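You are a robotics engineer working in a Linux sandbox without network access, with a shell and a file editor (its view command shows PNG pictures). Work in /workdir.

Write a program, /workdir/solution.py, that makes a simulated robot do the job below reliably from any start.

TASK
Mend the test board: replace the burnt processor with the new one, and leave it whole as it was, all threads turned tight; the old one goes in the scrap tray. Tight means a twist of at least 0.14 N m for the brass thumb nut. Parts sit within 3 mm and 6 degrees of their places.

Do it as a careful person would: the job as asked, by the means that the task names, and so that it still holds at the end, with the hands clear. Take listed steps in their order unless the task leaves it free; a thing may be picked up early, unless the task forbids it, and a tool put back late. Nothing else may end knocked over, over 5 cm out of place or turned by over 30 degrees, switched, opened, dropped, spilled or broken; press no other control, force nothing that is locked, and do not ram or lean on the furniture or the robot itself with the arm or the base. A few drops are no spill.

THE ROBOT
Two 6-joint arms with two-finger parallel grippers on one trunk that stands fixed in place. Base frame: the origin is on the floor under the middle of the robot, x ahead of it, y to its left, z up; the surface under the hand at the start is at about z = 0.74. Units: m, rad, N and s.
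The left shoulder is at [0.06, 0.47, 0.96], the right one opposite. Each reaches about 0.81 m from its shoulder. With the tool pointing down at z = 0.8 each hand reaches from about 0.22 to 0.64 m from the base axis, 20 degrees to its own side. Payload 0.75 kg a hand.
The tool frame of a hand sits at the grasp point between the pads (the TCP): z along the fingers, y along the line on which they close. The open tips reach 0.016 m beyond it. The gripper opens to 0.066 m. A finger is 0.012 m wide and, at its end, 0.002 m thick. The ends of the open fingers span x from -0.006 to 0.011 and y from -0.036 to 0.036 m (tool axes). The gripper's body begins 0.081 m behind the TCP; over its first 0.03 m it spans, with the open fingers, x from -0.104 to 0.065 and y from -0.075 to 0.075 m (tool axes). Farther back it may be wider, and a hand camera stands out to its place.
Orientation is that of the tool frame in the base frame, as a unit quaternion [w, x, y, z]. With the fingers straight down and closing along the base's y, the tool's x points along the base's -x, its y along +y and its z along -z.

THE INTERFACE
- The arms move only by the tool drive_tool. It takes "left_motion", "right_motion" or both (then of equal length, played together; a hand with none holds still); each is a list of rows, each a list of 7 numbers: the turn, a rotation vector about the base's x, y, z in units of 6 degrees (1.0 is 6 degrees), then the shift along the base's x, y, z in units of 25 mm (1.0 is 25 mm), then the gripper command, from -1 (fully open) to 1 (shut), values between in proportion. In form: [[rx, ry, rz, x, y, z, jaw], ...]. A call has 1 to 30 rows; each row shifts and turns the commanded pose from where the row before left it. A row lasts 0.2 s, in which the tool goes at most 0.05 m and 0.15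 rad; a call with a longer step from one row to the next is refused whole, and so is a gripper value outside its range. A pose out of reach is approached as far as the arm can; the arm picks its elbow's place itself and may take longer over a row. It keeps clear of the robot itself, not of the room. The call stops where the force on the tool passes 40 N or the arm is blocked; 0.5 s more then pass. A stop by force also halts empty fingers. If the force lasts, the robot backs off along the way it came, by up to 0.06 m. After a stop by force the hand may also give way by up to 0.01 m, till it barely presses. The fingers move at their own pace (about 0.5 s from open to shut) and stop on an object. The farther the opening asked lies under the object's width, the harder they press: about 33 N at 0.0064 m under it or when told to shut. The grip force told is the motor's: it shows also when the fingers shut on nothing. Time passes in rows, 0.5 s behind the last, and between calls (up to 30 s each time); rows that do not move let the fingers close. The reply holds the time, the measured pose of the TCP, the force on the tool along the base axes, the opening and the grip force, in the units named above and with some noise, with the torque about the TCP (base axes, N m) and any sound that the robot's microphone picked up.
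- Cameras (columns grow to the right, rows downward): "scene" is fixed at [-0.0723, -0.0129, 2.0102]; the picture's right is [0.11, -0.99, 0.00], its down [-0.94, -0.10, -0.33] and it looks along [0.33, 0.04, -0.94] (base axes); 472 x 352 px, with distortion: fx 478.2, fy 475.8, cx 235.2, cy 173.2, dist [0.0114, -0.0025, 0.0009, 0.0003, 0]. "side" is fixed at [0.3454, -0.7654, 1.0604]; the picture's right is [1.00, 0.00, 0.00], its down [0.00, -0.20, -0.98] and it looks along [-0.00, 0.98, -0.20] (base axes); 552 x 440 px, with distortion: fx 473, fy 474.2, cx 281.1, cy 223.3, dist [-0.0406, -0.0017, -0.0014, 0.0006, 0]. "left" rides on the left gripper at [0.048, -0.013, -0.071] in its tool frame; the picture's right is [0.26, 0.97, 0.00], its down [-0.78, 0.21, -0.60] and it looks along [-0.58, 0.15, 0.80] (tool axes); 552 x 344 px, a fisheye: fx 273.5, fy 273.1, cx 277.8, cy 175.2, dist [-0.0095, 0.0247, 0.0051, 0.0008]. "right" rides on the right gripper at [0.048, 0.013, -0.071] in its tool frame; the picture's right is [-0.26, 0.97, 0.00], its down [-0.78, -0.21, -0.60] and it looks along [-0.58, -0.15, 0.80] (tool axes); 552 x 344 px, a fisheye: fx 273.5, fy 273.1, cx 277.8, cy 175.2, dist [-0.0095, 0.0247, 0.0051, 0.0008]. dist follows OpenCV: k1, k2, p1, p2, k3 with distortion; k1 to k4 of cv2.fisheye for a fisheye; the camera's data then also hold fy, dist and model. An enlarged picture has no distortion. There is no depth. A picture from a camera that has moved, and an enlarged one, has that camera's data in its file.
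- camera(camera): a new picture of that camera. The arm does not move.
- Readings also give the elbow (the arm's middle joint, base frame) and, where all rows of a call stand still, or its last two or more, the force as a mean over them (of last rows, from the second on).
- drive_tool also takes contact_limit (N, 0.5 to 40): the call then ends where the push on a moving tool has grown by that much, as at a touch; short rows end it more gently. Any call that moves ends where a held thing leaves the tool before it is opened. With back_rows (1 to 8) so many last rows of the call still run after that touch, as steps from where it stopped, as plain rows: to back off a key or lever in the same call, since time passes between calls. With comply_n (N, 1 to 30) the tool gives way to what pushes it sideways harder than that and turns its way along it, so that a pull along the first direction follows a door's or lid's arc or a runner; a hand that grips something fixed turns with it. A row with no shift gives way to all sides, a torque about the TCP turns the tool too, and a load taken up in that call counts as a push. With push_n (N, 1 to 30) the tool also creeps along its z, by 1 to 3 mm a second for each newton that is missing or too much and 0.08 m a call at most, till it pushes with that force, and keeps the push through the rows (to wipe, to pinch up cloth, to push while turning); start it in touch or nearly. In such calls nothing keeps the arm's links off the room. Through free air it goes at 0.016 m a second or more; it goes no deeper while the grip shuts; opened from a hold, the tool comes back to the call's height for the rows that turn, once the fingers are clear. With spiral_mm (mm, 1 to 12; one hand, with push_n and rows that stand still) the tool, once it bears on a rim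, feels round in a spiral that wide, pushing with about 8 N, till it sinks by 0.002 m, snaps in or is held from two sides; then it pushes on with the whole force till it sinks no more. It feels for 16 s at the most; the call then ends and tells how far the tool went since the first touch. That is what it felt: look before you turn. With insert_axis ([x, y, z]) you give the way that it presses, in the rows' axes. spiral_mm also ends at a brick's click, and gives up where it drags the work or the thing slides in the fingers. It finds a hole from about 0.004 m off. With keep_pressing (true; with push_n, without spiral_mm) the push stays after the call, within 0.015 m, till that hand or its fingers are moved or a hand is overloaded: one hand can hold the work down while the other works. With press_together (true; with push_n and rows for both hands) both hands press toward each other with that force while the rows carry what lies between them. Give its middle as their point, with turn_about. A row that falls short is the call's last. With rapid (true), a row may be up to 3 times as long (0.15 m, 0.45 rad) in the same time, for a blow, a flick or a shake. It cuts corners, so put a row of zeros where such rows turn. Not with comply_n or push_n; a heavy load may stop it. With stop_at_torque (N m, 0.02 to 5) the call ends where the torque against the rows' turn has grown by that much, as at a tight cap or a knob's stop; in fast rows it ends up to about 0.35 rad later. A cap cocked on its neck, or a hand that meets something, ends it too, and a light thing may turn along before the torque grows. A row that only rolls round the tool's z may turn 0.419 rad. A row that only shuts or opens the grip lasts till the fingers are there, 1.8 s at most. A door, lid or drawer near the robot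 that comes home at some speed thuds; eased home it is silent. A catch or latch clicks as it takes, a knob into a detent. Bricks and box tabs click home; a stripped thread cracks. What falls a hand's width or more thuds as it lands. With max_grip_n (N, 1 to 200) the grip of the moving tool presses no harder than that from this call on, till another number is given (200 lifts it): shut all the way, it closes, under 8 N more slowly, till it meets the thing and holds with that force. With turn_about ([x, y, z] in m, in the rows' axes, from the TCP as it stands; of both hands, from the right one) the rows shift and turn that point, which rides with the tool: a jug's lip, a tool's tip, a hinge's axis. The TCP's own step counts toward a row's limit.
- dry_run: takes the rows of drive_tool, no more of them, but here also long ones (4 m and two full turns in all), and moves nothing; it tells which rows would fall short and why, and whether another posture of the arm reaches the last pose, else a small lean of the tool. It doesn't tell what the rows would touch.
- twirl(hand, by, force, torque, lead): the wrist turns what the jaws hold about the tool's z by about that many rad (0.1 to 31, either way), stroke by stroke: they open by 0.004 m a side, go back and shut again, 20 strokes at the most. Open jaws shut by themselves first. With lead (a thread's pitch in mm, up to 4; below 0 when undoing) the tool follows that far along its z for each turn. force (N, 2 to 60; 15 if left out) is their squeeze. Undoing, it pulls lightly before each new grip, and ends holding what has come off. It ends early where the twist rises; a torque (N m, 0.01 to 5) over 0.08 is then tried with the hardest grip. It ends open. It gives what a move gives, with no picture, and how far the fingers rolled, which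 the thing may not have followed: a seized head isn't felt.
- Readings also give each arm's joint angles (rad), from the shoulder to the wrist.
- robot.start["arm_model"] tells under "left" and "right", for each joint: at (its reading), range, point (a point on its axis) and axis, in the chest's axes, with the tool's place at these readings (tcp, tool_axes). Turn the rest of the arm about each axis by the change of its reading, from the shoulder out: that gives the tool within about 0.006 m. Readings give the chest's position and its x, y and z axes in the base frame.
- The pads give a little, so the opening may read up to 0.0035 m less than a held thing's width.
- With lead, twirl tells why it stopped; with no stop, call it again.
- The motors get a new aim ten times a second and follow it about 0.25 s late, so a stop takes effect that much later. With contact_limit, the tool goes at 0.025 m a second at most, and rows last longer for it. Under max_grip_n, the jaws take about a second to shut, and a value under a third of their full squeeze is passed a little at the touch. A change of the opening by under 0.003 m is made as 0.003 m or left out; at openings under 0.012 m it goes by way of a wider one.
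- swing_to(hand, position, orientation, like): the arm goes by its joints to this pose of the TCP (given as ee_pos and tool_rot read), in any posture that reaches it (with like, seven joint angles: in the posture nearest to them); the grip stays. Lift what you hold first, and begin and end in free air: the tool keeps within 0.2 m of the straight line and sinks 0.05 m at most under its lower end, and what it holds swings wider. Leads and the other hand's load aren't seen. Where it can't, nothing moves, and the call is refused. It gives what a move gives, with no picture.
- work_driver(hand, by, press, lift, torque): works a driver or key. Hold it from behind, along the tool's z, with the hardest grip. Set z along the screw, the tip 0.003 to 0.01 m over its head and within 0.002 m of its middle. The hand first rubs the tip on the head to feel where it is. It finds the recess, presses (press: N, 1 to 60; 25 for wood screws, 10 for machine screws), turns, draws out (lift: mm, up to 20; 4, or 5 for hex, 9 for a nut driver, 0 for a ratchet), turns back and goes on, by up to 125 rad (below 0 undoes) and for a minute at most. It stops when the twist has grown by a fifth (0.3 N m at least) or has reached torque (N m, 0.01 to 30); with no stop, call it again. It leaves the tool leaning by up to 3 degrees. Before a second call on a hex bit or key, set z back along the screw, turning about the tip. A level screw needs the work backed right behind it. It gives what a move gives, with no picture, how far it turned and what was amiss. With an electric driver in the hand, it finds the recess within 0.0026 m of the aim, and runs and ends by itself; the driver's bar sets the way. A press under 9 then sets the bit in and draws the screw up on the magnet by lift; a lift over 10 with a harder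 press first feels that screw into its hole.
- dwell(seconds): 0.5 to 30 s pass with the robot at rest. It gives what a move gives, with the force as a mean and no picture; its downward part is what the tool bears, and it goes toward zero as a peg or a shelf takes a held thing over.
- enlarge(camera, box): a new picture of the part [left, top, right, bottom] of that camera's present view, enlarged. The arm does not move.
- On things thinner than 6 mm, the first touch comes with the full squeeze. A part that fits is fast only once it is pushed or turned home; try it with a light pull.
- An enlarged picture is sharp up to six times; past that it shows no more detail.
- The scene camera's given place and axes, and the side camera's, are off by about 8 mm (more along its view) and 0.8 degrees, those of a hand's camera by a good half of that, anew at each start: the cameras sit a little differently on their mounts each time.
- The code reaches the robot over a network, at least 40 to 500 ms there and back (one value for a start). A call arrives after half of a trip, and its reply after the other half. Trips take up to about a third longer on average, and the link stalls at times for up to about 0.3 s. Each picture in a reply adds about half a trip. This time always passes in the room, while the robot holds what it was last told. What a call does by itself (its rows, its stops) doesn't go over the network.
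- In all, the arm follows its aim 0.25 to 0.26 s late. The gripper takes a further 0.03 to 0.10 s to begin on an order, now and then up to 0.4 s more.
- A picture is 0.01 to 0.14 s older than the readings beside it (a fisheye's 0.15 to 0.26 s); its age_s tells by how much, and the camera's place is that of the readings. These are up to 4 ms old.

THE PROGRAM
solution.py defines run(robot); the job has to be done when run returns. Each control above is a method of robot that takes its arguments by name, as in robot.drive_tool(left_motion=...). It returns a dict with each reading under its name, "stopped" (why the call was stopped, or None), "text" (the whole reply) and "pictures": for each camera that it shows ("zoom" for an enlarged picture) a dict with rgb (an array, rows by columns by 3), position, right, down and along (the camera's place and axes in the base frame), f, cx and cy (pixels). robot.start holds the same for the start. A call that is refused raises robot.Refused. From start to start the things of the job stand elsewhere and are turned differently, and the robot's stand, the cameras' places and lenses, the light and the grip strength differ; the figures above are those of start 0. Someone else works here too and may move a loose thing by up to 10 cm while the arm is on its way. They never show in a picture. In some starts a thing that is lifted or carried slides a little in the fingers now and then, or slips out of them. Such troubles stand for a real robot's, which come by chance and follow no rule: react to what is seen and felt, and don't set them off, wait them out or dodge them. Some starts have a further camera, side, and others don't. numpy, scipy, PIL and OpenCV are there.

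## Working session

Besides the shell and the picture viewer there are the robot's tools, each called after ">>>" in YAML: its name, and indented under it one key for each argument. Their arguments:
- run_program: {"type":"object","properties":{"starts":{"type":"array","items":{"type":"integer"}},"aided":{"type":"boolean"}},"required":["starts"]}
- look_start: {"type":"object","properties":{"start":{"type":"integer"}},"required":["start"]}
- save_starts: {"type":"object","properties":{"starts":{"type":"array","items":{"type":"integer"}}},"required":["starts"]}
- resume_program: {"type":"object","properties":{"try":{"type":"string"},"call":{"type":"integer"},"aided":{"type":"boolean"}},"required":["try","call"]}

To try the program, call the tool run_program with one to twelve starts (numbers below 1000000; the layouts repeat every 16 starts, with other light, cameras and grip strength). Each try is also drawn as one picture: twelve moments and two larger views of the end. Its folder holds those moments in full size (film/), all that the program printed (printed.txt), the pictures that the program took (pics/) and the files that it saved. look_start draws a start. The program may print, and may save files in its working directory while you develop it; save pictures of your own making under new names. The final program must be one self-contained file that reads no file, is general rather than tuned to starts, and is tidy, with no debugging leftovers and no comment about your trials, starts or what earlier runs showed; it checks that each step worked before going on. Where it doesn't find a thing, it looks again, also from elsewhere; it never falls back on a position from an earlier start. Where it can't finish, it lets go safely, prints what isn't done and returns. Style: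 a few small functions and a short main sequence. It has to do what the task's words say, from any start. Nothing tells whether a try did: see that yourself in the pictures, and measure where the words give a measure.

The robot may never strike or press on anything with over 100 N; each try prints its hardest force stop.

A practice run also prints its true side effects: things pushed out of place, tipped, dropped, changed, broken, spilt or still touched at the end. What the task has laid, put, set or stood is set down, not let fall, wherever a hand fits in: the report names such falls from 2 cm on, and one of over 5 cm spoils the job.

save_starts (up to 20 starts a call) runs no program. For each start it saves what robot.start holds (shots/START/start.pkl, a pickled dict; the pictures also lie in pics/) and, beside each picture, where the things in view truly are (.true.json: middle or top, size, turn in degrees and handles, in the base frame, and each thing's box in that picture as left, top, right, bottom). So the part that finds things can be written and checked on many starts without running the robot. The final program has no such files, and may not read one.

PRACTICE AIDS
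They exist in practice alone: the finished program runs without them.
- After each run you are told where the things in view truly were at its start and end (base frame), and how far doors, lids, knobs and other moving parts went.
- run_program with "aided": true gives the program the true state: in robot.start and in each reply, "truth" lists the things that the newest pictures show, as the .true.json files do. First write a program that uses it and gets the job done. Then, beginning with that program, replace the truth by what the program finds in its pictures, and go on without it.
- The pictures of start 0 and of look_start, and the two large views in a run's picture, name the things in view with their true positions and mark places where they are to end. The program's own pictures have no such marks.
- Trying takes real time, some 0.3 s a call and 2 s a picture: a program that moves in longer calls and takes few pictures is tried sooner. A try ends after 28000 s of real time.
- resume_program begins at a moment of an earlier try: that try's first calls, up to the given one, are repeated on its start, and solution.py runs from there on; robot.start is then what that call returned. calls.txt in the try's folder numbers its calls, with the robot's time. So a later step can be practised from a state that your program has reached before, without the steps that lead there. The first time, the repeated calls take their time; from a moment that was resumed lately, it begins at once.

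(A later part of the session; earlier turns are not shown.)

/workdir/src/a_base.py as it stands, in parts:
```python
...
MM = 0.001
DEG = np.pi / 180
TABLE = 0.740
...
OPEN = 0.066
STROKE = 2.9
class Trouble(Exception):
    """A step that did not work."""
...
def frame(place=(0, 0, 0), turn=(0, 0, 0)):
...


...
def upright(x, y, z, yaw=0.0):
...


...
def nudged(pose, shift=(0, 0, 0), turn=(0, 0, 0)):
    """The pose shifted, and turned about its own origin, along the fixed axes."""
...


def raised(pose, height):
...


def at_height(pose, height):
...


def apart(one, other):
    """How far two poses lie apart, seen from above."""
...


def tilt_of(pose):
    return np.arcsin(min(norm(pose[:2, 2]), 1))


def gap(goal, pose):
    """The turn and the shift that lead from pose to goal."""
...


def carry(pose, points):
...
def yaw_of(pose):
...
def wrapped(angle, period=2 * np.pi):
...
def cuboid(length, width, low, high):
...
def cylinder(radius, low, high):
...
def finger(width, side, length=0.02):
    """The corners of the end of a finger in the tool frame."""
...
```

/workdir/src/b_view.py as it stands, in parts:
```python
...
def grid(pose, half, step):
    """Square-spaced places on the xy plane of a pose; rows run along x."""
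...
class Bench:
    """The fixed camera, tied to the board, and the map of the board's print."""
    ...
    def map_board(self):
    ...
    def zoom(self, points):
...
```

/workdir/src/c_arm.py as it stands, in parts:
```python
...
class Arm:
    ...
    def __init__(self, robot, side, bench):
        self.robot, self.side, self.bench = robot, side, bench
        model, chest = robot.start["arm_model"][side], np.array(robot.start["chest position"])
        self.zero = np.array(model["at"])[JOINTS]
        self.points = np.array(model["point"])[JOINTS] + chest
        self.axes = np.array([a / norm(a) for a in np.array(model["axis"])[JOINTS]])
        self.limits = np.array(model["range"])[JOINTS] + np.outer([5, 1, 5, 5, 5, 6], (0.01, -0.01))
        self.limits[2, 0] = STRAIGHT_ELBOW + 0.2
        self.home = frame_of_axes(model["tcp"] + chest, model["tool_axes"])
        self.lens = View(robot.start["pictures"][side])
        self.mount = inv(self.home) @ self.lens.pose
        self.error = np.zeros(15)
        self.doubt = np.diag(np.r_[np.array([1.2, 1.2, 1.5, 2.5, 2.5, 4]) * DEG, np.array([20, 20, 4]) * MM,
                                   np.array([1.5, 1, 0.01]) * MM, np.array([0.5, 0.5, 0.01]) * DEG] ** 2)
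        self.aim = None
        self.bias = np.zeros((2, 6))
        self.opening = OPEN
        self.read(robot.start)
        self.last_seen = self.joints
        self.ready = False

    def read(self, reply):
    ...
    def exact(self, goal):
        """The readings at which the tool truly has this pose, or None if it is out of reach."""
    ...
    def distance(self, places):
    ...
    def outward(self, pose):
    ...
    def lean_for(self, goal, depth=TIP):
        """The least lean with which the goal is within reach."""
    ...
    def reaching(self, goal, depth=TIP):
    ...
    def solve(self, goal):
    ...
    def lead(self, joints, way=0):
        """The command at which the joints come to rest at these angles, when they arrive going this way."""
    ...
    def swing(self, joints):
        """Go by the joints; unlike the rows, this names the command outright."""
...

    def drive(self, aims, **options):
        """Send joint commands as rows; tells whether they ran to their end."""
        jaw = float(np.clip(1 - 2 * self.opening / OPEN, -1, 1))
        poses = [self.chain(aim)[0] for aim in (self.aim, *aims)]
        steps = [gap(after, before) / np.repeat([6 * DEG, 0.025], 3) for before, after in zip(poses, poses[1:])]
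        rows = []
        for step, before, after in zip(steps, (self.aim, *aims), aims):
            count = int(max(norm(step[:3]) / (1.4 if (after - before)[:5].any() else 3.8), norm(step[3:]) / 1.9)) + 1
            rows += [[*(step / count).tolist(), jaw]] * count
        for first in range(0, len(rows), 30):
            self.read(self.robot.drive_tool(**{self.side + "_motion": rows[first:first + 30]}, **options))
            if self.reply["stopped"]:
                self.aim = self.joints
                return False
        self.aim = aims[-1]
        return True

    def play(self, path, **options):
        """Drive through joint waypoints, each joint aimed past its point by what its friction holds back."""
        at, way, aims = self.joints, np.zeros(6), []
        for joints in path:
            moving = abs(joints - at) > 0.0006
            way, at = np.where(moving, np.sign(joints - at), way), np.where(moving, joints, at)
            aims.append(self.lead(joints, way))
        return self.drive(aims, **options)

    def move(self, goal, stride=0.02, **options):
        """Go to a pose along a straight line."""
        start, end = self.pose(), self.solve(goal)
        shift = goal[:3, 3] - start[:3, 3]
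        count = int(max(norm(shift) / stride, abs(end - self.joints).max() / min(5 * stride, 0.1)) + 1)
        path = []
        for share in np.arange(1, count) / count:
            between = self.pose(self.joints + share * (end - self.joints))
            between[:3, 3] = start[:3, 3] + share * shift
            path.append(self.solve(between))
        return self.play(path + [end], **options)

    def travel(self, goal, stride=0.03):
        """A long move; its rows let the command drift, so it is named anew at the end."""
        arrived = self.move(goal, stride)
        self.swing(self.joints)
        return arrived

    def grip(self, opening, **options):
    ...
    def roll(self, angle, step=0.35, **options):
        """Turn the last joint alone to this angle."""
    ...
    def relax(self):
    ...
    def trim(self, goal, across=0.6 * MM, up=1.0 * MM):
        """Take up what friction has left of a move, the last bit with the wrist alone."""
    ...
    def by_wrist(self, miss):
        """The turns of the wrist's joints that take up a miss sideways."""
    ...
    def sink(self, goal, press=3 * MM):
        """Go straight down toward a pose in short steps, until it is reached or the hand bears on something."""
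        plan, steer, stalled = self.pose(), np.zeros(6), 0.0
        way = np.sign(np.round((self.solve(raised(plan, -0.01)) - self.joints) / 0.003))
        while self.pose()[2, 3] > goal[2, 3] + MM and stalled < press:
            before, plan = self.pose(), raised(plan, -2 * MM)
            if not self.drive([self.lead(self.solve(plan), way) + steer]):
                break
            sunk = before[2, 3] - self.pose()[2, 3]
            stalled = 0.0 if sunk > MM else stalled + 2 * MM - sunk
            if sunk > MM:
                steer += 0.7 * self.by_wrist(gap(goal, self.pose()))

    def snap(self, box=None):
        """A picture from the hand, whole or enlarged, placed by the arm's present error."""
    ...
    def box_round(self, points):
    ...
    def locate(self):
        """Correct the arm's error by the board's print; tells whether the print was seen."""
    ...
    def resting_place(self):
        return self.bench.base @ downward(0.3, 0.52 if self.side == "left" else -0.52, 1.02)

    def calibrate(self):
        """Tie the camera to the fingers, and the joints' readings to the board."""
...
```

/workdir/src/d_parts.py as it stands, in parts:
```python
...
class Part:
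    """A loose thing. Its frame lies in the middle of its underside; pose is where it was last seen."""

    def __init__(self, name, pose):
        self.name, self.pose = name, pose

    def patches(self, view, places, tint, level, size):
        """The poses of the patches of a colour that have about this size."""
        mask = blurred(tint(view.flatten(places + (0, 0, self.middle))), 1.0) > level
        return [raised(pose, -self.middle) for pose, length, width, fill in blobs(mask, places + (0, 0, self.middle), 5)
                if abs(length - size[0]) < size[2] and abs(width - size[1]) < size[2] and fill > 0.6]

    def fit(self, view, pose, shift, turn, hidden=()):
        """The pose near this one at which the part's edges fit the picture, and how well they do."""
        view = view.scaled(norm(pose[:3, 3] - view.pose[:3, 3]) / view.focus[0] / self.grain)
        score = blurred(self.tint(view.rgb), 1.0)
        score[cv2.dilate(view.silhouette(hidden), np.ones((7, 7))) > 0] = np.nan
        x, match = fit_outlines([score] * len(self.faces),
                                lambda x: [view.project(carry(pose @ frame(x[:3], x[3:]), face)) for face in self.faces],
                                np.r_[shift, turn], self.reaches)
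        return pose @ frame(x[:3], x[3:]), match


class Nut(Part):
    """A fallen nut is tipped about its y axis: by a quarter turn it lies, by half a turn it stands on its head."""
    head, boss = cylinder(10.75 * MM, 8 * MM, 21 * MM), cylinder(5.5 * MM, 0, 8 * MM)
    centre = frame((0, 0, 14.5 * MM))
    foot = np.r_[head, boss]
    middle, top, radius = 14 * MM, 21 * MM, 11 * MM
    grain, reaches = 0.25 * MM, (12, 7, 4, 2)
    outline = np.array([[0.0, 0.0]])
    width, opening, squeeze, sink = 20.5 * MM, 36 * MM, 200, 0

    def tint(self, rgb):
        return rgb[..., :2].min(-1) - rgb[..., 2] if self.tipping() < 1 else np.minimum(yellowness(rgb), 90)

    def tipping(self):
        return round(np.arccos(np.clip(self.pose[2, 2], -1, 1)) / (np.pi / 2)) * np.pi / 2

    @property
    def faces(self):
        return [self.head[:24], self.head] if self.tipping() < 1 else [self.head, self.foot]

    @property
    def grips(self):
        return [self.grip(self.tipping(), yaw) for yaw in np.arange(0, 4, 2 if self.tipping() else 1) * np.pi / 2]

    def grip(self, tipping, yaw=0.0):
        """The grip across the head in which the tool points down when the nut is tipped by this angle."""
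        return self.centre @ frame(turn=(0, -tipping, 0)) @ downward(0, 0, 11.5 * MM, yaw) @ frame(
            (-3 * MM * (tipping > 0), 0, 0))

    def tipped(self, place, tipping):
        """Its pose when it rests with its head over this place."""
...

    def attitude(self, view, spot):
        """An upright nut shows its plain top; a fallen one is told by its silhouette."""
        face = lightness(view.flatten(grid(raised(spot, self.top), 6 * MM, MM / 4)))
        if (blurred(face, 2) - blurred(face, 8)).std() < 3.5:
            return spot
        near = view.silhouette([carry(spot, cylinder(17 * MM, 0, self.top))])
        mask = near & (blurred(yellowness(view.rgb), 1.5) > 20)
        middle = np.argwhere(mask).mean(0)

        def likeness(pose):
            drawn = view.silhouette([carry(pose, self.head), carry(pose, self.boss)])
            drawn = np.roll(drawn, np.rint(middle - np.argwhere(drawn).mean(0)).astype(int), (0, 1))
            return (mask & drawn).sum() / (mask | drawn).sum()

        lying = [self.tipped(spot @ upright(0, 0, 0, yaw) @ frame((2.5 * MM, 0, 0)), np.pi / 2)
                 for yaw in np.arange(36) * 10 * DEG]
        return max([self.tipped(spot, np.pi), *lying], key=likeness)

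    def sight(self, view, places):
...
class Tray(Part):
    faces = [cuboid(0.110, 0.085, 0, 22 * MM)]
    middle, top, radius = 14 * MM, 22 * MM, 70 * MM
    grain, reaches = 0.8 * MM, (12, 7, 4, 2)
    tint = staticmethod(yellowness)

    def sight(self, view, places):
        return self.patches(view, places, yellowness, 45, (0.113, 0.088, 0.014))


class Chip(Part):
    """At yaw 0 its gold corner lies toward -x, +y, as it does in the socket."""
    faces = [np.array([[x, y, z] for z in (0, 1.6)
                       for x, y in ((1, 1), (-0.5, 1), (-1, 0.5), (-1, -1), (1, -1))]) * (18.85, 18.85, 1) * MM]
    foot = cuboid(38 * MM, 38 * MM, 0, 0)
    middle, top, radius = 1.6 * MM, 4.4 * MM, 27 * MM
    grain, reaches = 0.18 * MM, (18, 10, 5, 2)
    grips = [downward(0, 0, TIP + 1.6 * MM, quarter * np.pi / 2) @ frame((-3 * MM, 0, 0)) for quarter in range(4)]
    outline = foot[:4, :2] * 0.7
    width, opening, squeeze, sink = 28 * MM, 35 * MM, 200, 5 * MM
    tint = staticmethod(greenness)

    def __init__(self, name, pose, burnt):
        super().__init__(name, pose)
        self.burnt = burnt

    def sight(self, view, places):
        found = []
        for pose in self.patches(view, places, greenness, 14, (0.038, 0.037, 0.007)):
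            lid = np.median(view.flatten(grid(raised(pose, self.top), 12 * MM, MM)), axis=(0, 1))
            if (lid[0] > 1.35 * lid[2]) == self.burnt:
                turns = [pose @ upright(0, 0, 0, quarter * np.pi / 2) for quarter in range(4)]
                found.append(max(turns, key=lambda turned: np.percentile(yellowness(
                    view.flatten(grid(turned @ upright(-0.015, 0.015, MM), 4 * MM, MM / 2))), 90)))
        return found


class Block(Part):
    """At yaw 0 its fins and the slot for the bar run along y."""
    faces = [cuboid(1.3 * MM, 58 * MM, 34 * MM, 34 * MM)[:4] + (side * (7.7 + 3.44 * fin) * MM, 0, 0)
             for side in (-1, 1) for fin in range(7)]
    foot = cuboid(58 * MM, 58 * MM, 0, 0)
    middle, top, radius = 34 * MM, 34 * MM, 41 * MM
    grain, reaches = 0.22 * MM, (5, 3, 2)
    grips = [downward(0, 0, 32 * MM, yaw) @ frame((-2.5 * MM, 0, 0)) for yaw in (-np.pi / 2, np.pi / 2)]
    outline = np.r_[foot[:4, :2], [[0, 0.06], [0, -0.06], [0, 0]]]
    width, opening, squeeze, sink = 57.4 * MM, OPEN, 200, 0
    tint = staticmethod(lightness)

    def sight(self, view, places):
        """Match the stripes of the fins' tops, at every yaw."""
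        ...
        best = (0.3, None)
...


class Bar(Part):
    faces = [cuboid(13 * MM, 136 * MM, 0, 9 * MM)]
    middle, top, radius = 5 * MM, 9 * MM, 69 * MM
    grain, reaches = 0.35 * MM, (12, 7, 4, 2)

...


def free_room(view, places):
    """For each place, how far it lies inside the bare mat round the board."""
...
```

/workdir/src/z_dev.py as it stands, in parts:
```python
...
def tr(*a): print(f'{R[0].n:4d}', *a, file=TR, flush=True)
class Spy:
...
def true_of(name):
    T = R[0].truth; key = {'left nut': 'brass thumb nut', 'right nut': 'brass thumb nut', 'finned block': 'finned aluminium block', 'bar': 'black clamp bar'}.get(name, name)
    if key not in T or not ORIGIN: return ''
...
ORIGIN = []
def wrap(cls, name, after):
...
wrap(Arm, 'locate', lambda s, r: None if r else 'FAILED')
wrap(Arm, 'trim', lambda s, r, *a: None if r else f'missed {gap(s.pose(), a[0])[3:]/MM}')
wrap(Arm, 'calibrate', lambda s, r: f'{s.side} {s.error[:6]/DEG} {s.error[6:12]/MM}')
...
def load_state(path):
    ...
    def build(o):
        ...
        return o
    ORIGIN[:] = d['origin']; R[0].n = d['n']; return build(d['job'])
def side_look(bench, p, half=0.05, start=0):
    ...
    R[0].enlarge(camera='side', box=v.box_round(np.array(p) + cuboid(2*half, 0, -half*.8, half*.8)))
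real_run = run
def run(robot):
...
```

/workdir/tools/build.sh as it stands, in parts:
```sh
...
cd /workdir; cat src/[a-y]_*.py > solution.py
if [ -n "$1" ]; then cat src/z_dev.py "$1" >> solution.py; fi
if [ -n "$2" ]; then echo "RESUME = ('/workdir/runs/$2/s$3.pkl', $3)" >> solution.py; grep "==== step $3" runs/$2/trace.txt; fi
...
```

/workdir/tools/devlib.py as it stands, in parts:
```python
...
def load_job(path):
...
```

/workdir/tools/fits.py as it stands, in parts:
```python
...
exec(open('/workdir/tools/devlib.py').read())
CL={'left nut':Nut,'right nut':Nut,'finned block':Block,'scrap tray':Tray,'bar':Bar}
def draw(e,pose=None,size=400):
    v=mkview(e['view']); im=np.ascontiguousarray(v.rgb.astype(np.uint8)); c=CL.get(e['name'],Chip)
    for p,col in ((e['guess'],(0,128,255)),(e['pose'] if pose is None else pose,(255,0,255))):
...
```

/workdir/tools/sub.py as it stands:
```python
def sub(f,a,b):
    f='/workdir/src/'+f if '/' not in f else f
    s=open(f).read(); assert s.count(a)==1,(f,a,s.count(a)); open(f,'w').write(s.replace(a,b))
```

```bash
cd /workdir
cat > src/e_hand.py <<'E'
# ---------------------------------------------------------------- handling

HOVER = 0.86
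STUD_TOP = 0.784
STUDS = [upright(0, 0.06, 0.778), upright(0, -0.06, 0.778)]
SOCKET = upright(0, 0, 0.759)
SEAT = upright(0, 0, 0.763)
TRAY_FLOOR = 0.744
PITCH = 1 * MM
TIGHT = 0.14
ROLL_STIFFNESS = 4.8


class Hand(Arm):
    """An arm that takes parts and sets them down; hold is the held part's pose in the tool frame."""
    part = hold = None

    def view_of(self, part, pose, margin):
        return self.snap(self.box_round(carry(pose, cylinder(part.radius + margin, 0, part.top))))

    def fingers(self, pose, length=0.02):
        return [carry(pose, finger(self.width, side, length)) for side in (-1, 1)]

    def examine(self, part, pose, shift=(2, 2, 2), turn=(1, 1, 3)):
        """The part's pose, measured where it should be within so many mm and degrees."""
        pose, match = part.fit(self.view_of(part, pose, 6 * MM), pose, np.multiply(shift, MM),
                               np.multiply(turn, DEG), self.fingers(self.pose(), 0.06))
        if match < 0.5:
            raise Trouble(f"the {part.name} is not as it should be")
        return pose

    def spot(self, part):
        """Measure the part from above, if it lies near its last place."""
        places = grid(part.ground(), part.radius + 0.03, 0.4 * MM)
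        seen = part.sight(self.view_of(part, part.pose, 0.025), places)
        if not seen:
            raise Trouble(f"the {part.name} is not at its last place")
        part.pose = min(seen, key=lambda pose: apart(pose, part.pose))
        part.pose = level(self.examine(part, part.pose, (4, 4, 8), (2, 2, 3)))

    def rise(self):
        if self.pose()[2, 3] < HOVER - 0.01:
            self.move(at_height(self.pose(), HOVER), 0.015)

    def hover(self, goal):
        self.rise()
        self.travel(at_height(goal, HOVER))
        self.locate()

    def rolled(self, goal, angle):
        """The goal within reach, with the last joint at this angle."""
        return self.pose(np.r_[self.exact(self.reaching(goal, 0.012))[:5], angle])

    def surround(self, part, grasp):
        """Bring the open fingers round a part; grasp() gives the tool's pose for the part's latest one."""
        self.opening = part.opening
        self.hover(grasp())
        self.spot(part)
        above = carry(part.pose, part.body)[:, 2].max() - np.min(self.fingers(grasp()), (0, 1))[2] + 7 * MM
        self.travel(at_height(grasp(), max(grasp()[2, 3] + above + 0.015, 0.825)))
        self.move(raised(grasp(), above), 0.008)
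        self.locate()
        part.pose = level(self.examine(part, part.pose))
        self.trim(raised(grasp(), above))
        self.lower(grasp(), part.sink, part)

    def lower(self, goal, beyond, part):
        self.sink(raised(goal, -beyond))
        if self.pose()[2, 3] > goal[2, 3] + part.leeway:
            raise Trouble(f"something is in the way at the {part.name}")

    def close_on(self, part):
        self.grip(0.0)
        if abs(self.width - part.width) > 2.5 * MM:
            raise Trouble(f"the fingers missed the {part.name}")

    def pick(self, part, target, grip=None):
        """Take a part, in the grip that is easiest on the wrist here and at the target."""
        def strain(grip):
            return sum(self.solve(pose @ grip)[5] ** 2 for pose in (part.pose, target))

        self.surround(part, lambda: self.reaching(part.pose @ (min(part.grips, key=strain) if grip is None else grip)))
        self.close_on(part)
        self.part, self.hold = part, inv(self.pose()) @ part.pose
        self.hold[1, 3] = 0

    def resting(self, pose, height):
        """The tool's pose that holds the part over this pose, with the lowest of part and fingers at this height."""
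        goal = self.reaching(at_height(pose, height) @ inv(self.hold), self.hold[2, 3])
        return raised(goal, height - self.lowest(goal))

    def lowest(self, pose):
        return np.concatenate([carry(pose @ self.hold, self.part.body), *self.fingers(pose)])[:, 2].min()

    def holds(self):
        if self.part and abs(self.width - self.part.width) > 3.5 * MM:
            self.part = None
        return self.part is not None

    def check_hold(self):
        """Make sure that the part is still held, and measure how it lies in the fingers."""
        part = self.part
        part.pose = self.pose() @ self.hold
        if not self.holds():
            raise Trouble(f"the {part.name} slipped from the fingers")
        part.pose = self.examine(part, part.pose, (3, 3, 3), (2, 4, 2))
        self.hold = inv(self.pose()) @ part.pose

    def lift(self, height):
        self.move(raised(self.pose(), height - self.lowest(self.pose())), 0.006)

    def carry_to(self, target, height=None):
        height = height or self.part.carrying
        self.lift(height)
        self.check_hold()
        self.travel(self.resting(target, height), 0.015)
        self.locate()
        self.check_hold()

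    def line_up(self, target, height):
        """Hold the part exactly over the target, at this height."""
        self.move(self.resting(target, height), 0.006)
        self.locate()
        self.check_hold()
        self.trim(self.resting(target, height))

    def set_down(self, target, height):
        self.lower(self.resting(target, height), 6 * MM, self.part)
        self.part.pose = level(self.pose() @ self.hold)
        self.let_go()

    def park(self, target, height=TABLE, carrying=None):
        self.carry_to(target, carrying)
        self.move(self.resting(target, height + 8 * MM), 0.008)
        self.check_hold()
        self.set_down(target, height)

    def let_go(self):
        self.relax()
        self.grip(min(max(self.opening, self.part.opening if self.part else self.width + 0.015), OPEN))
        self.part = None
        self.move(raised(self.pose(), 0.02), 0.005)

    def lifts(self):
        """Pull lightly; tells whether the held nut comes along."""
        before, aim = self.pose(), self.aim
        self.move(raised(before, 4.5 * MM))
        if self.pose()[2, 3] > before[2, 3] + 2.2 * MM:
            return True
        self.drive([aim])
        return False

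    def regrip(self, nut, angle):
        """Let go of a nut on its stud, roll back to this angle and take it again."""
        self.relax()
        self.grip(nut.opening)
        self.roll(angle)
        self.swing(self.joints)
        self.locate()
        self.trim(self.rolled(nut.pose @ nut.grip(0), angle), 0.8 * MM, 2 * MM)
        self.relax()
        self.close_on(nut)

    def grasp_on_stud(self, nut, stud, angle):
        self.surround(nut, lambda: self.rolled(at_height(stud, nut.pose[2, 3]) @ nut.grip(0), angle))
        nut.pose = at_height(stud, np.clip(nut.pose[2, 3], stud[2, 3], STUD_TOP))
        self.relax()
        self.close_on(nut)

    def unscrew(self, nut, stud):
        self.grasp_on_stud(nut, stud, -STROKE)
        for _ in range(14):
            self.roll(STROKE, 0.2)
            nut.pose = at_height(stud, min(nut.pose[2, 3] + PITCH * STROKE / np.pi, STUD_TOP))
            hold = inv(self.pose()) @ nut.pose
            if self.lifts():
                self.part, self.hold = nut, hold
                return
            self.regrip(nut, -STROKE)
        raise Trouble(f"the {nut.name} does not come off")

    def start_thread(self, stud):
        """Press the held nut on its stud and turn until it has caught."""
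        nut = self.part
        self.roll(STROKE)
        self.swing(self.joints)
        place = upright(*stud[:3, 3], yaw_of(self.pose() @ self.hold))
        self.line_up(place, STUD_TOP + 10 * MM)
        self.lower(self.resting(place, STUD_TOP), 6 * MM, nut)
        self.roll(-STROKE, 0.2)
        if self.lifts():
            raise Trouble(f"the {nut.name} does not catch its thread")
        self.part, nut.pose = None, at_height(stud, STUD_TOP - PITCH)

    def twist(self):
        """The clockwise torque on a nut, from the reading and from how far the last joint trails."""
        return (self.reply[self.side + "_torque"][2] + ROLL_STIFFNESS * (self.joints[5] - self.aim[5])) / 2

    def tighten(self, nut):
        """Turn a nut down in short steps; it is tight when the twist stays high, also in a new grip."""
        firm = 0
        for _ in range(14):
            self.regrip(nut, STROKE)
            for angle in np.linspace(STROKE, -STROKE, 19)[1:]:
                self.roll(angle, 0.17)
                nut.pose[2, 3] = max(nut.pose[2, 3] - PITCH * STROKE / np.pi / 18, STUDS[0][2, 3])
                firm = firm + 1 if self.twist() > 0.9 * TIGHT else 0
                if firm >= 3 and self.twist() > 1.2 * TIGHT:
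                    return self.let_go()
                if firm >= 2:
                    break
        raise Trouble(f"the {nut.name} does not get tight")


def level(pose):
    """The pose without its tilt, if that is too small to be real."""
    return upright(*pose[:3, 3], yaw_of(pose)) if tilt_of(pose) < 4 * DEG else pose


E
cat > src/f_job.py <<'E'
# ---------------------------------------------------------------- the job

TILES = [upright(x, y, TABLE) for y in (-0.2, 0, 0.2, -0.4) for x in (-0.13, 0.03)]
MAT = grid(upright(-0.04, 0, TABLE), 0.36, 1.5 * MM)
ATTEMPTS = 5


class Job:
    def __init__(self, robot):
        self.robot = robot
        self.bench = Bench(robot)
        self.hands = [Hand(robot, side, self.bench) for side in ("left", "right")]
        self.nuts = [Nut(name, stud.copy()) for name, stud in zip(("left nut", "right nut"), STUDS)]
        self.block = Block("finned block", SEAT)
        self.bar = Bar("clamp bar", SEAT @ SLOT)
        self.burnt = Chip("burnt processor", SOCKET, burnt=True)
        self.fresh = Chip("new processor", TILES[0], burnt=False)
        self.tray = Tray("scrap tray", TILES[1])
        self.block_place = self.spare = None

    def take_stock(self):
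        for hand in self.hands:
            hand.swing(hand.solve(hand.resting_place()))
        self.bench.map_board()
        self.find(self.fresh)
        self.find(self.tray)
        self.block_place = self.free_place(self.block, [self.nearest_hand(SEAT)], (0, 0.2))

    def clear_view(self, but=None):
        for hand in self.hands:
            if hand is not but and apart(hand.pose(), hand.resting_place()) > 0.03:
                hand.rise()
                hand.travel(hand.resting_place())

    def nearest_hand(self, pose):
        return min(self.hands, key=lambda hand: hand.distance(pose[:3, 3]))

    def use(self, hand):
        self.clear_view(but=hand)
        if not hand.ready:
            hand.calibrate()
        return hand

    def find(self, part):
        """Look for a part at its last place, then all over the bench."""
        self.clear_view()
        others = [nut.pose for nut in self.nuts if isinstance(part, Nut) and nut is not part]
        for count, tile in enumerate([part.ground(), at_height(part.ground(), TABLE), *TILES]):
            places = grid(tile, 0.14, 0.5 * MM)
            seen = [pose for pose in part.sight(self.bench.zoom(places[::560, ::560].reshape(-1, 3)), places)
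                    if pose[0, 3] < 0.15 and all(apart(pose, other) > 0.018 for other in others)]
            pose = min(seen, key=lambda pose: apart(pose, part.pose), default=None)
            if seen and (count or apart(pose, part.pose) < 6 * MM):
                part.pose = pose
                return
        raise Trouble(f"the {part.name} is nowhere to be seen")

    def free_place(self, part, hands, near, clear_of=None):
        """A place on the bare mat for a part, within reach of these hands."""
        self.clear_view()
        room = free_room(self.bench.zoom(MAT[::480, ::480].reshape(-1, 3)), MAT)
        if clear_of is not None:
            room = np.minimum(room, norm((MAT - clear_of[:3, 3]) * (1, 0.6, 0), axis=-1) - 0.045)
        margin = np.min([np.roll(room, -np.rint(point / (1.5 * MM)).astype(int), (0, 1)) for point in part.outline], 0)
        beyond = np.max([hand.distance(MAT) for hand in hands], 0) - 0.585
        worth = np.minimum(margin, 0.03) - 0.04 * norm(MAT[..., :2] - near, axis=-1) - 0.5 * np.maximum(beyond, 0)
        worth[(margin < 0.008) | (beyond > 0.035) | (MAT[..., 0] > 0.02)] = -np.inf
        if worth.max() == -np.inf:
            raise Trouble(f"there is no room for the {part.name}")
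        return upright(*MAT.reshape(-1, 3)[worth.argmax()])

    def set_aside(self, part, hands, near):
        """Choose where a part goes to wait, or when something goes wrong."""
        self.spare = self.free_place(part, hands, near, self.block_place if isinstance(part, Nut) else None)
        return self.spare

    def hand_over(self, part, taker):
        """Have the other hand lay a part on the mat where this one reaches it."""
        giver, = (hand for hand in self.hands if hand is not taker)
        place = self.set_aside(part, self.hands, part.pose[:2, 3])
        self.use(giver).pick(part, place)
        giver.park(part.laid(place))
        self.find(part)

    def fetch(self, part, hand, target):
        self.find(part)
        if hand.lean_for(part.pose @ part.grips[0]) > 2 * DEG and self.nearest_hand(part.pose) is not hand:
            self.hand_over(part, hand)
        self.set_aside(part, [hand], part.pose[:2, 3])
        self.use(hand).pick(part, target)

    def take_off_nut(self, nut, stud):
        self.find(nut)
        hand = self.nearest_hand(nut.pose)
        place = self.set_aside(nut, [hand], (-0.12, 0.14 * hand.sign))
        if apart(nut.pose, stud) < 5 * MM:
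            self.use(hand).unscrew(nut, stud)
        elif on_board(nut.pose):
            self.use(hand).pick(nut, place)
        if hand.part:
            hand.park(nut.laid(place))

    def take_off_block(self):
        self.find(self.block)
        if on_board(self.block.pose):
            hand = self.nearest_hand(SEAT)
            place = self.set_aside(self.block, [hand], self.block_place[:2, 3])
            self.use(hand).pick(self.block, place)
            hand.park(place)

    def scrap_chip(self):
        self.find(self.tray)
        self.find(self.burnt)
        if apart(self.burnt.pose, self.tray.pose) < 0.035:
            return
        hand = self.nearest_hand(self.burnt.pose)
        if hand.distance(self.tray.pose[:3, 3]) > 0.68:
            hand = self.nearest_hand(self.tray.pose)

        def place():
            middle = upright(*self.tray.pose[:2, 3], TRAY_FLOOR, wrapped(yaw_of(self.tray.pose), np.pi / 2))
            return nudged(middle, -0.012 * hand.outward(middle))

        self.fetch(self.burnt, hand, place())
        hand.carry_to(place())
        self.tray.pose = hand.examine(self.tray, self.tray.pose, (6, 6, 3), (1, 1, 3))
        hand.park(place(), TRAY_FLOOR)
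        self.find(self.tray)
        self.find(self.burnt)
        if apart(self.burnt.pose, self.tray.pose) > 0.035:
            raise Trouble("the burnt processor is not in the tray")

    def fit_chip(self):
        hand = self.nearest_hand(SOCKET)
        self.fetch(self.fresh, hand, SOCKET)
        hand.carry_to(SOCKET)
        hand.line_up(SOCKET, SOCKET[2, 3] + 11 * MM)
        hand.set_down(SOCKET, SOCKET[2, 3])
        hand.locate()
        self.fresh.pose = hand.examine(self.fresh, SOCKET, (2, 2, 2), (4, 4, 3))
        check_place(self.fresh, SOCKET, 1.3 * MM, 2.2 * DEG)

    def fit_block(self):
        """Thread the bar on its studs first, then shift the block along it into its guides."""
        hand = self.nearest_hand(SEAT)
        self.fetch(self.block, hand, SEAT)
        hand.lift(self.block.carrying)
        hand.check_hold()
        slid = (inv(self.block.pose) @ hand.examine(self.bar, self.block.pose @ SLOT, (0.5, 8, 0.5), (0.3, 0.3, 0.5)))[1, 3]
        threading = SEAT @ upright(0, -slid, 0)
        hand.carry_to(threading)
        hand.line_up(threading, SEAT[2, 3] + 24 * MM)
        hand.lower(hand.resting(threading, SEAT[2, 3] + 11 * MM), 0, self.block)
        if abs(slid) > 1.5 * MM:
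            hand.line_up(SEAT, SEAT[2, 3] + 11 * MM)
        hand.set_down(SEAT, SEAT[2, 3])
        hand.locate()
        self.block.pose = hand.examine(self.block, SEAT)
        self.bar.pose = hand.examine(self.bar, SEAT @ SLOT, (0.5, 3, 6), (2, 0.3, 0.5))
        check_place(self.block, SEAT, 2 * MM, 2.5 * DEG)
        check_place(self.bar, SEAT @ SLOT, 3 * MM, 3 * DEG)

    def stand_up(self, nut):
        """Put a fallen nut back on its foot: taken leaning one way and set down leaning the other, it turns a quarter."""
        hand = self.nearest_hand(nut.pose)
        place = self.set_aside(nut, [hand], (-0.15, 0.1 * hand.sign)) @ upright(0, 0, 0, hand.sign * np.pi / 2)
        self.use(hand).pick(nut, nut.laid(place))
        hand.park(nut.laid(place))
        for tipping in np.arange(nut.tipping(), 0.1, -np.pi / 2):
            hand.pick(nut, place, nut.grip(tipping - 40 * DEG))
            hand.park(nut.tipped(place, tipping - 85 * DEG), carrying=TABLE + 0.03)

    def fit_nut(self, nut, stud):
        hand = self.nearest_hand(stud)
        self.find(nut)
        if nut.tipping():
            self.stand_up(nut)
        if apart(nut.pose, stud) < 5 * MM and not nut.tipping():
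            self.use(hand).grasp_on_stud(nut, stud, STROKE)
        else:
            self.fetch(nut, hand, stud)
            if nut.tipping():
                raise Trouble(f"the {nut.name} has fallen over")
            hand.carry_to(stud)
            hand.start_thread(stud)
        hand.tighten(nut)
        hand.locate()
        nut.pose = hand.examine(nut, stud, (2, 2, 4))
        check_place(nut, stud, 3 * MM, 4 * DEG)

    def recover(self):
        """Set down what is held, open the fingers and get clear."""
        for hand in self.hands:
            if hand.holds():
                hand.lift(hand.part.carrying)
                here = hand.pose() @ hand.hold
                hand.travel(nudged(hand.pose(), np.r_[(self.spare - here)[:2, 3], 0]), 0.015)
                hand.sink(raised(hand.pose(), TABLE - 0.015 - hand.lowest(hand.pose())))
                hand.part.pose = level(hand.pose() @ hand.hold)
            if hand.pose()[2, 3] < HOVER - 0.01:
                hand.let_go()
                hand.swing(hand.joints)

    def persist(self, step):
        for attempts_left in reversed(range(ATTEMPTS)):
            try:
                return step()
            except (Trouble, self.robot.Refused) as trouble:
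                print("Trouble:", trouble)
                self.recover()
                if not attempts_left:
                    raise

    def steps(self):
        return [self.take_stock,
                lambda: self.take_off_nut(self.nuts[0], STUDS[0]),
                lambda: self.take_off_nut(self.nuts[1], STUDS[1]),
                self.take_off_block, self.scrap_chip, self.fit_chip, self.fit_block,
                lambda: self.fit_nut(self.nuts[0], STUDS[0]),
                lambda: self.fit_nut(self.nuts[1], STUDS[1]), self.clear_view]


def on_board(pose):
    return abs(pose[:2, 3]).max() < 0.11


def check_place(part, goal, shift, tilt):
    if norm(gap(goal, part.pose)[3:]) > shift or tilt_of(part.pose) > tilt:
        raise Trouble(f"the {part.name} does not sit in its place")


def run(robot):
    job = Job(robot)
    for step in job.steps():
        job.persist(step)
E
python3 - <<'E'
exec(open('/workdir/tools/sub.py').read())
sub('a_base.py',"return np.arcsin(min(norm(pose[:2, 2]), 1))","return np.arccos(np.clip(pose[2, 2], -1, 1))")
sub('c_arm.py','''        self.robot, self.side, self.bench = robot, side, bench
''','''        self.robot, self.side, self.bench = robot, side, bench
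        self.sign = 1 if side == "left" else -1
''')
sub('c_arm.py','0.52 if self.side == "left" else -0.52','0.52 * self.sign')
sub('c_arm.py','"""Send joint commands as rows; tells whether they ran to their end."""','"""Send joint commands as rows."""')
sub('c_arm.py','''                self.aim = self.joints
                return False
        self.aim = aims[-1]
        return True
''','''                self.aim = self.joints
                raise Trouble(self.reply["stopped"])
        self.aim = aims[-1]
''')
s=open('src/c_arm.py').read()
s=s.replace(', **options','').replace('return self.drive(','self.drive(').replace('return self.play(','self.play(')
s=s.replace('''        arrived = self.move(goal, stride)
        self.swing(self.joints)
        return arrived
''','''        self.move(goal, stride)
        self.swing(self.joints)
''').replace('''            if not self.drive([self.lead(self.solve(plan), way) + steer]):
                break
''','''            self.drive([self.lead(self.solve(plan), way) + steer])
''').replace('''                return True
            self.drive([self.aim + 0.9 * self.by_wrist(miss)])
        return False
''','''                return
            if norm(miss[3:5]) > 5 * MM:
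                raise Trouble(f"the {self.side} hand is held back")
            self.drive([self.aim + 0.9 * self.by_wrist(miss)])
''')
open('src/c_arm.py','w').write(s)
s=open('src/d_parts.py').read()
s=s.replace('''    """A loose thing. Its frame lies in the middle of its underside; pose is where it was last seen."""
''','''    """A loose thing. Its frame lies in the middle of its underside; pose is where it was last seen."""
    carrying, sink, leeway = 0.792, 0.0, 3.5 * MM
''').replace('''    def patches(self''','''    def ground(self):
        """The place on which it rests."""
        corners = carry(self.pose, self.body)
        return upright(*(corners.min(0) + corners.max(0))[:2] / 2, max(corners[:, 2].min(), TABLE))

    def laid(self, place):
        return place

    def patches(self''')
s=s.replace('self.foot','self.body').replace("    foot = np.r_[head, boss]","    body = np.r_[head, boss]")
s=s.replace("    width, opening, squeeze, sink = 20.5 * MM, 36 * MM, 200, 0","    width, opening, carrying = 20.5 * MM, 36 * MM, 0.804")
s=s.replace("return round(np.arccos(np.clip(self.pose[2, 2], -1, 1)) / (np.pi / 2)) * np.pi / 2","return round(tilt_of(self.pose) / (np.pi / 2)) * np.pi / 2")
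s=s.replace('''    @property
    def grips(self):''','''    @property
    def sink(self):
        return 5 * MM if self.tipping() else 0.0

    @property
    def grips(self):''').replace('''    def attitude(self''','''    def laid(self, place):
        return self.tipped(place, self.tipping())

    def attitude(self''')
s=s.replace("    faces = [cuboid(0.110, 0.085, 0, 22 * MM)]\n","    body = cuboid(0.110, 0.085, 0, 22 * MM)\n    faces = [body]\n")
s=s.replace("    foot = cuboid(38 * MM, 38 * MM, 0, 0)","    body = cuboid(38 * MM, 38 * MM, 0, 4.4 * MM)").replace("outline = foot[:4, :2] * 0.7","outline = body[:4, :2] * 0.7")
s=s.replace("    width, opening, squeeze, sink = 28 * MM, 35 * MM, 200, 5 * MM","    width, opening, sink, leeway = 28 * MM, 35 * MM, 5 * MM, 2 * MM")
s=s.replace("    foot = cuboid(58 * MM, 58 * MM, 0, 0)","    body = cuboid(58 * MM, 58 * MM, 0, 34 * MM)").replace("np.r_[foot[:4, :2]","np.r_[body[:4, :2]")
s=s.replace("    width, opening, squeeze, sink = 57.4 * MM, OPEN, 200, 0","    width, opening = 57.4 * MM, OPEN")
s=s.replace('''class Bar(Part):
    faces = [cuboid(13 * MM, 136 * MM, 0, 9 * MM)]
''','''SLOT = frame((0, 0, 6 * MM))


class Bar(Part):
    body = cuboid(13 * MM, 136 * MM, 0, 9 * MM)
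    faces = [body]
''')
open('src/d_parts.py','w').write(s)
sub('z_dev.py',"wrap(Arm, 'trim', lambda s, r, *a: None if r else f'missed {gap(s.pose(), a[0])[3:]/MM}')","wrap(Arm, 'trim', lambda s, r, *a: None if apart(s.pose(), a[0]) < 1.2 * MM else f'missed {gap(s.pose(), a[0])[3:]/MM}')")
sub('z_dev.py',"'bar': 'black clamp bar'","'clamp bar': 'black clamp bar'")
sub('z_dev.py',"    ORIGIN[:] = d['origin']; R[0].n = d['n']; return build(d['job'])","""    ORIGIN[:] = d['origin']; R[0].n = d['n']; job = build(d['job']); fresh = Job.__new__(Job); job.robot = R[0]
    for h in job.hands: h.sign = 1 if h.side == 'left' else -1
    if not hasattr(job, 'bar'): job.bar = Bar('clamp bar', SEAT @ SLOT); job.spare = None
    return job""")
sub('z_dev.py',"real_run = run","""_recover = Job.recover
def recover(s): tr('#### RECOVER', str(__import__('sys').exc_info()[1])[:100]); _recover(s)
Job.recover = recover
real_run = run""")
sub('/workdir/exp/full.py',"step()\n","job.persist(step)\n")
sub('/workdir/tools/fits.py',"'bar':Bar","'clamp bar':Bar")
sub('/workdir/tools/fits.py',"c=CL.get(e['name'],Chip)","c=CL.get(e['name'],Chip); c=c.__new__(c); c.pose=e['guess']")
E
cat > /tmp/t.py <<'E'
exec(open('/workdir/tools/devlib.py').read())
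job=load_job('runs/031_start0/s7.pkl'); n=job.nuts[0]
for hi,board in ((0,(.412,.112)),(0,(.462,.062)),(0,(.362,.212)),(0,(.462,.212)),(1,(.462,-.038)),(0,(.462,-.038)),(1,(.462,.062))):
  h=job.hands[hi]; h.error*=0; job.bench.base=inv(upright(*board,0)); sg=1-2*hi
  for y in (.02,.1,.16):
   for yaw in (np.pi/2,-np.pi/2):
    place=upright(-.15,y*sg,TABLE,yaw*sg); g=n.grip(50*DEG); out=[]
    for t in (90,45,5):
        q=h.exact(n.tipped(place,t*DEG)@g); out.append('None' if q is None else q[[1,3,4,5]])
    print(h.side,board,y,round(yaw,1),*out)
E
python3 /tmp/t.py
```

```text
left (0.412, 0.112) 0.02 1.6 [0.49 1.98 0.52 0.44] [ 0.54 -0.06  0.81  2.66] [ 0.97 -0.28  1.69  2.82]
left (0.412, 0.112) 0.02 -1.6 [ 0.94 -0.25  1.59 -0.32] [ 0.48  0.08  0.61 -0.62] [ 0.5   2.06  0.62 -2.79]
left (0.412, 0.112) 0.1 1.6 [0.44 1.9  0.62 0.26] [ 0.4  -0.08  0.67  2.57] [ 0.78 -0.32  1.46  2.84]
left (0.412, 0.112) 0.1 -1.6 [ 0.75 -0.3   1.36 -0.31] [ 0.35  0.12  0.48 -0.8 ] [ 0.46  1.93  0.72 -2.94]
left (0.412, 0.112) 0.16 1.6 [0.42 1.73 0.67 0.17] [ 0.31 -0.11  0.57  2.48] [ 0.68 -0.38  1.32  2.85]
left (0.412, 0.112) 0.16 -1.6 [ 0.65 -0.36  1.22 -0.3 ] [ 0.27  0.16  0.41 -0.98] [ 0.44  1.73  0.77 -2.99]
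left (0.462, 0.062) 0.02 1.6 [0.59 1.67 0.48 0.8 ] [ 0.7  -0.06  0.98  2.61] None
left (0.462, 0.062) 0.02 -1.6 [ 1.2  -0.29  1.86 -0.44] [ 0.64  0.07  0.77 -0.64] [ 0.59  1.82  0.55 -2.49]
left (0.462, 0.062) 0.1 1.6 [0.51 1.7  0.57 0.57] [ 0.55 -0.07  0.81  2.53] [ 0.95 -0.35  1.65  2.74]
left (0.462, 0.062) 0.1 -1.6 [ 0.92 -0.32  1.55 -0.4 ] [ 0.49  0.1   0.63 -0.79] [ 0.52  1.79  0.66 -2.68]
left (0.462, 0.062) 0.16 1.6 [0.48 1.63 0.63 0.45] [ 0.45 -0.09  0.71  2.45] [ 0.82 -0.39  1.48  2.75]
left (0.462, 0.062) 0.16 -1.6 [ 0.79 -0.37  1.38 -0.39] [ 0.41  0.12  0.55 -0.93] [ 0.49  1.68  0.72 -2.77]
left (0.362, 0.212) 0.02 1.6 [0.41 2.13 0.69 0.03] [ 0.31 -0.08  0.58  2.67] [ 0.7  -0.27  1.38  2.92]
left (0.362, 0.212) 0.02 -1.6 [ 0.68 -0.25  1.28 -0.23] [ 0.27  0.13  0.39 -0.72] [0.44 2.12 0.79 2.99]
left (0.362, 0.212) 0.1 1.6 [ 0.42  1.79  0.71 -0.12] [ 0.2  -0.13  0.46  2.54] [ 0.58 -0.35  1.19  2.94]
left (0.362, 0.212) 0.1 -1.6 [ 0.55 -0.34  1.09 -0.22] [ 0.16  0.22  0.3  -1.02] [0.45 1.74 0.8  2.99]
left (0.362, 0.212) 0.16 1.6 [ 0.42  1.39  0.69 -0.1 ] [ 0.13 -0.19  0.37  2.39] [ 0.51 -0.44  1.05  2.96]
left (0.362, 0.212) 0.16 -1.6 [ 0.49 -0.44  0.96 -0.2 ] [ 0.1   0.3   0.26 -1.37] [0.44 1.33 0.76 2.99]
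left (0.462, 0.212) 0.02 1.6 [0.48 1.61 0.64 0.43] [ 0.43 -0.1   0.7   2.43] [ 0.8  -0.4   1.45  2.76]
left (0.462, 0.212) 0.02 -1.6 [ 0.77 -0.37  1.36 -0.39] [ 0.39  0.13  0.53 -0.96] [ 0.49  1.66  0.73 -2.78]
left (0.462, 0.212) 0.1 1.6 [0.46 1.38 0.71 0.35] [ 0.33 -0.13  0.58  2.28] [ 0.67 -0.49  1.27  2.77]
left (0.462, 0.212) 0.1 -1.6 [ 0.65 -0.47  1.18 -0.39] [ 0.3   0.17  0.46 -1.21] [ 0.47  1.41  0.8  -2.85]
left (0.462, 0.212) 0.16 1.6 [0.46 1.16 0.76 0.33] [ 0.28 -0.16  0.51  2.14] [ 0.6  -0.59  1.15  2.78]
left (0.462, 0.212) 0.16 -1.6 [ 0.57 -0.57  1.06 -0.38] [ 0.26  0.2   0.43 -1.43] [ 0.48  1.18  0.85 -2.85]
right (0.462, -0.038) 0.02 1.6 [0.62 1.63 0.45 0.89] [ 0.76 -0.05  1.04  2.64] None
right (0.462, -0.038) 0.02 -1.6 None [ 0.69  0.06  0.82 -0.61] [ 0.62  1.8   0.52 -2.42]
right (0.462, -0.038) 0.1 1.6 [0.53 1.71 0.54 0.62] [ 0.59 -0.07  0.86  2.56] [ 1.02 -0.34  1.73  2.73]
right (0.462, -0.038) 0.1 -1.6 [ 0.99 -0.31  1.62 -0.41] [ 0.53  0.09  0.67 -0.74] [ 0.54  1.81  0.63 -2.63]
right (0.462, -0.038) 0.16 1.6 [0.49 1.67 0.61 0.49] [ 0.49 -0.08  0.75  2.48] [ 0.87 -0.37  1.54  2.75]
right (0.462, -0.038) 0.16 -1.6 [ 0.84 -0.35  1.44 -0.4 ] [ 0.44  0.11  0.58 -0.87] [ 0.5   1.73  0.7  -2.74]
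left (0.462, -0.038) 0.02 1.6 [0.73 1.38 0.39 1.27] [ 0.99 -0.04  1.28  2.69] None
left (0.462, -0.038) 0.02 -1.6 None [ 0.89  0.05  1.01 -0.51] [ 0.72  1.63  0.43 -2.12]
left (0.462, -0.038) 0.1 1.6 [0.61 1.64 0.46 0.87] [ 0.75 -0.05  1.03  2.63] None
left (0.462, -0.038) 0.1 -1.6 None [ 0.68  0.06  0.81 -0.61] [ 0.61  1.8   0.53 -2.44]
left (0.462, -0.038) 0.16 1.6 [0.55 1.71 0.52 0.67] [ 0.62 -0.06  0.89  2.58] [ 1.08 -0.33  1.79  2.72]
left (0.462, -0.038) 0.16 -1.6 [ 1.04 -0.3   1.68 -0.41] [ 0.56  0.08  0.69 -0.71] [ 0.55  1.82  0.61 -2.59]
right (0.462, 0.062) 0.02 1.6 [0.77 1.27 0.39 1.41] [ 1.1  -0.04  1.39  2.7 ] None
right (0.462, 0.062) 0.02 -1.6 None [ 0.97  0.04  1.09 -0.49] [ 0.76  1.54  0.41 -2.  ]
right (0.462, 0.062) 0.1 1.6 [0.64 1.59 0.43 0.97] [ 0.81 -0.05  1.09  2.65] None
right (0.462, 0.062) 0.1 -1.6 None [ 0.73  0.06  0.86 -0.58] [ 0.64  1.77  0.5  -2.36]
right (0.462, 0.062) 0.16 1.6 [0.57 1.69 0.5  0.74] [ 0.67 -0.06  0.94  2.6 ] [ 1.17 -0.33  1.89  2.7 ]
right (0.462, 0.062) 0.16 -1.6 [ 1.12 -0.3   1.78 -0.42] [ 0.61  0.07  0.74 -0.67] [ 0.57  1.82  0.58 -2.54]
```

```bash
cd /workdir && sed -i 's/for y in (.02,.1,.16)/for y in (.07,.16)/; s/for yaw in (np.pi\/2,-np.pi\/2)/for yaw in (1.2,1.9)/; s/,(0,(.462,-.038)),(1,(.462,.062))//' /tmp/t.py && python3 /tmp/t.py
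```

```text
left (0.412, 0.112) 0.07 1.2 [0.51 1.35 0.7  0.53] [ 0.44 -0.11  0.69  2.28] [ 0.78 -0.49  1.39  2.69]
left (0.412, 0.112) 0.07 1.9 [0.43 2.59 0.57 0.12] [ 0.45 -0.03  0.73  2.9 ] [ 0.88 -0.14  1.62  2.99]
left (0.412, 0.112) 0.16 1.2 [0.47 1.2  0.76 0.36] [ 0.3  -0.15  0.54  2.16] [ 0.62 -0.57  1.18  2.76]
left (0.412, 0.112) 0.16 1.9 [ 0.41  2.32  0.71 -0.02] [ 0.32 -0.07  0.59  2.75] [ 0.71 -0.22  1.4   2.96]
left (0.462, 0.062) 0.07 1.2 [0.61 1.2  0.74 0.79] [ 0.59 -0.1   0.84  2.23] [ 0.94 -0.51  1.54  2.56]
left (0.462, 0.062) 0.07 1.9 [0.5  2.38 0.42 0.35] [ 0.61 -0.03  0.89  2.86] [ 1.11 -0.17  1.88  2.92]
left (0.462, 0.062) 0.16 1.2 [0.54 1.13 0.79 0.59] [ 0.44 -0.12  0.68  2.11] [ 0.74 -0.58  1.31  2.64]
left (0.462, 0.062) 0.16 1.9 [0.44 2.23 0.57 0.23] [ 0.46 -0.06  0.73  2.74] [ 0.87 -0.23  1.59  2.9 ]
left (0.362, 0.212) 0.07 1.2 [0.42 1.36 0.72 0.17] [ 0.23 -0.16  0.48  2.29] [ 0.58 -0.5   1.15  2.85]
left (0.362, 0.212) 0.07 1.9 [ 0.45  2.53  0.86 -0.19] [ 0.24 -0.06  0.52  2.86] [ 0.65 -0.16  1.32  2.99]
left (0.362, 0.212) 0.16 1.2 [0.42 0.96 0.75 0.12] [ 0.12 -0.25  0.34  2.09] [ 0.48 -0.65  0.95  2.96]
left (0.362, 0.212) 0.16 1.9 [ 0.47  1.9   0.75 -0.39] [ 0.13 -0.13  0.39  2.64] [ 0.54 -0.29  1.13  2.99]
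left (0.462, 0.212) 0.07 1.2 [0.52 1.03 0.83 0.5 ] [ 0.36 -0.15  0.59  2.01] [ 0.64 -0.66  1.17  2.68]
left (0.462, 0.212) 0.07 1.9 [0.43 2.04 0.64 0.17] [ 0.37 -0.08  0.64  2.63] [ 0.76 -0.29  1.45  2.88]
left (0.462, 0.212) 0.16 1.2 [0.51 0.82 0.91 0.4 ] [ 0.27 -0.19  0.47  1.8 ] [ 0.53 -0.83  0.99  2.77]
left (0.462, 0.212) 0.16 1.9 [0.42 1.62 0.69 0.17] [ 0.29 -0.12  0.54  2.42] [ 0.65 -0.41  1.26  2.84]
right (0.462, -0.038) 0.07 1.2 [0.63 1.2  0.73 0.85] [ 0.64 -0.09  0.89  2.25] [ 1.01 -0.5   1.62  2.53]
right (0.462, -0.038) 0.07 1.9 [0.52 2.4  0.38 0.39] [ 0.65 -0.03  0.94  2.89] None
right (0.462, -0.038) 0.16 1.2 [0.56 1.16 0.77 0.64] [ 0.48 -0.12  0.72  2.15] [ 0.79 -0.56  1.36  2.62]
right (0.462, -0.038) 0.16 1.9 [0.45 2.29 0.54 0.26] [ 0.49 -0.05  0.77  2.77] [ 0.92 -0.21  1.65  2.91]
```

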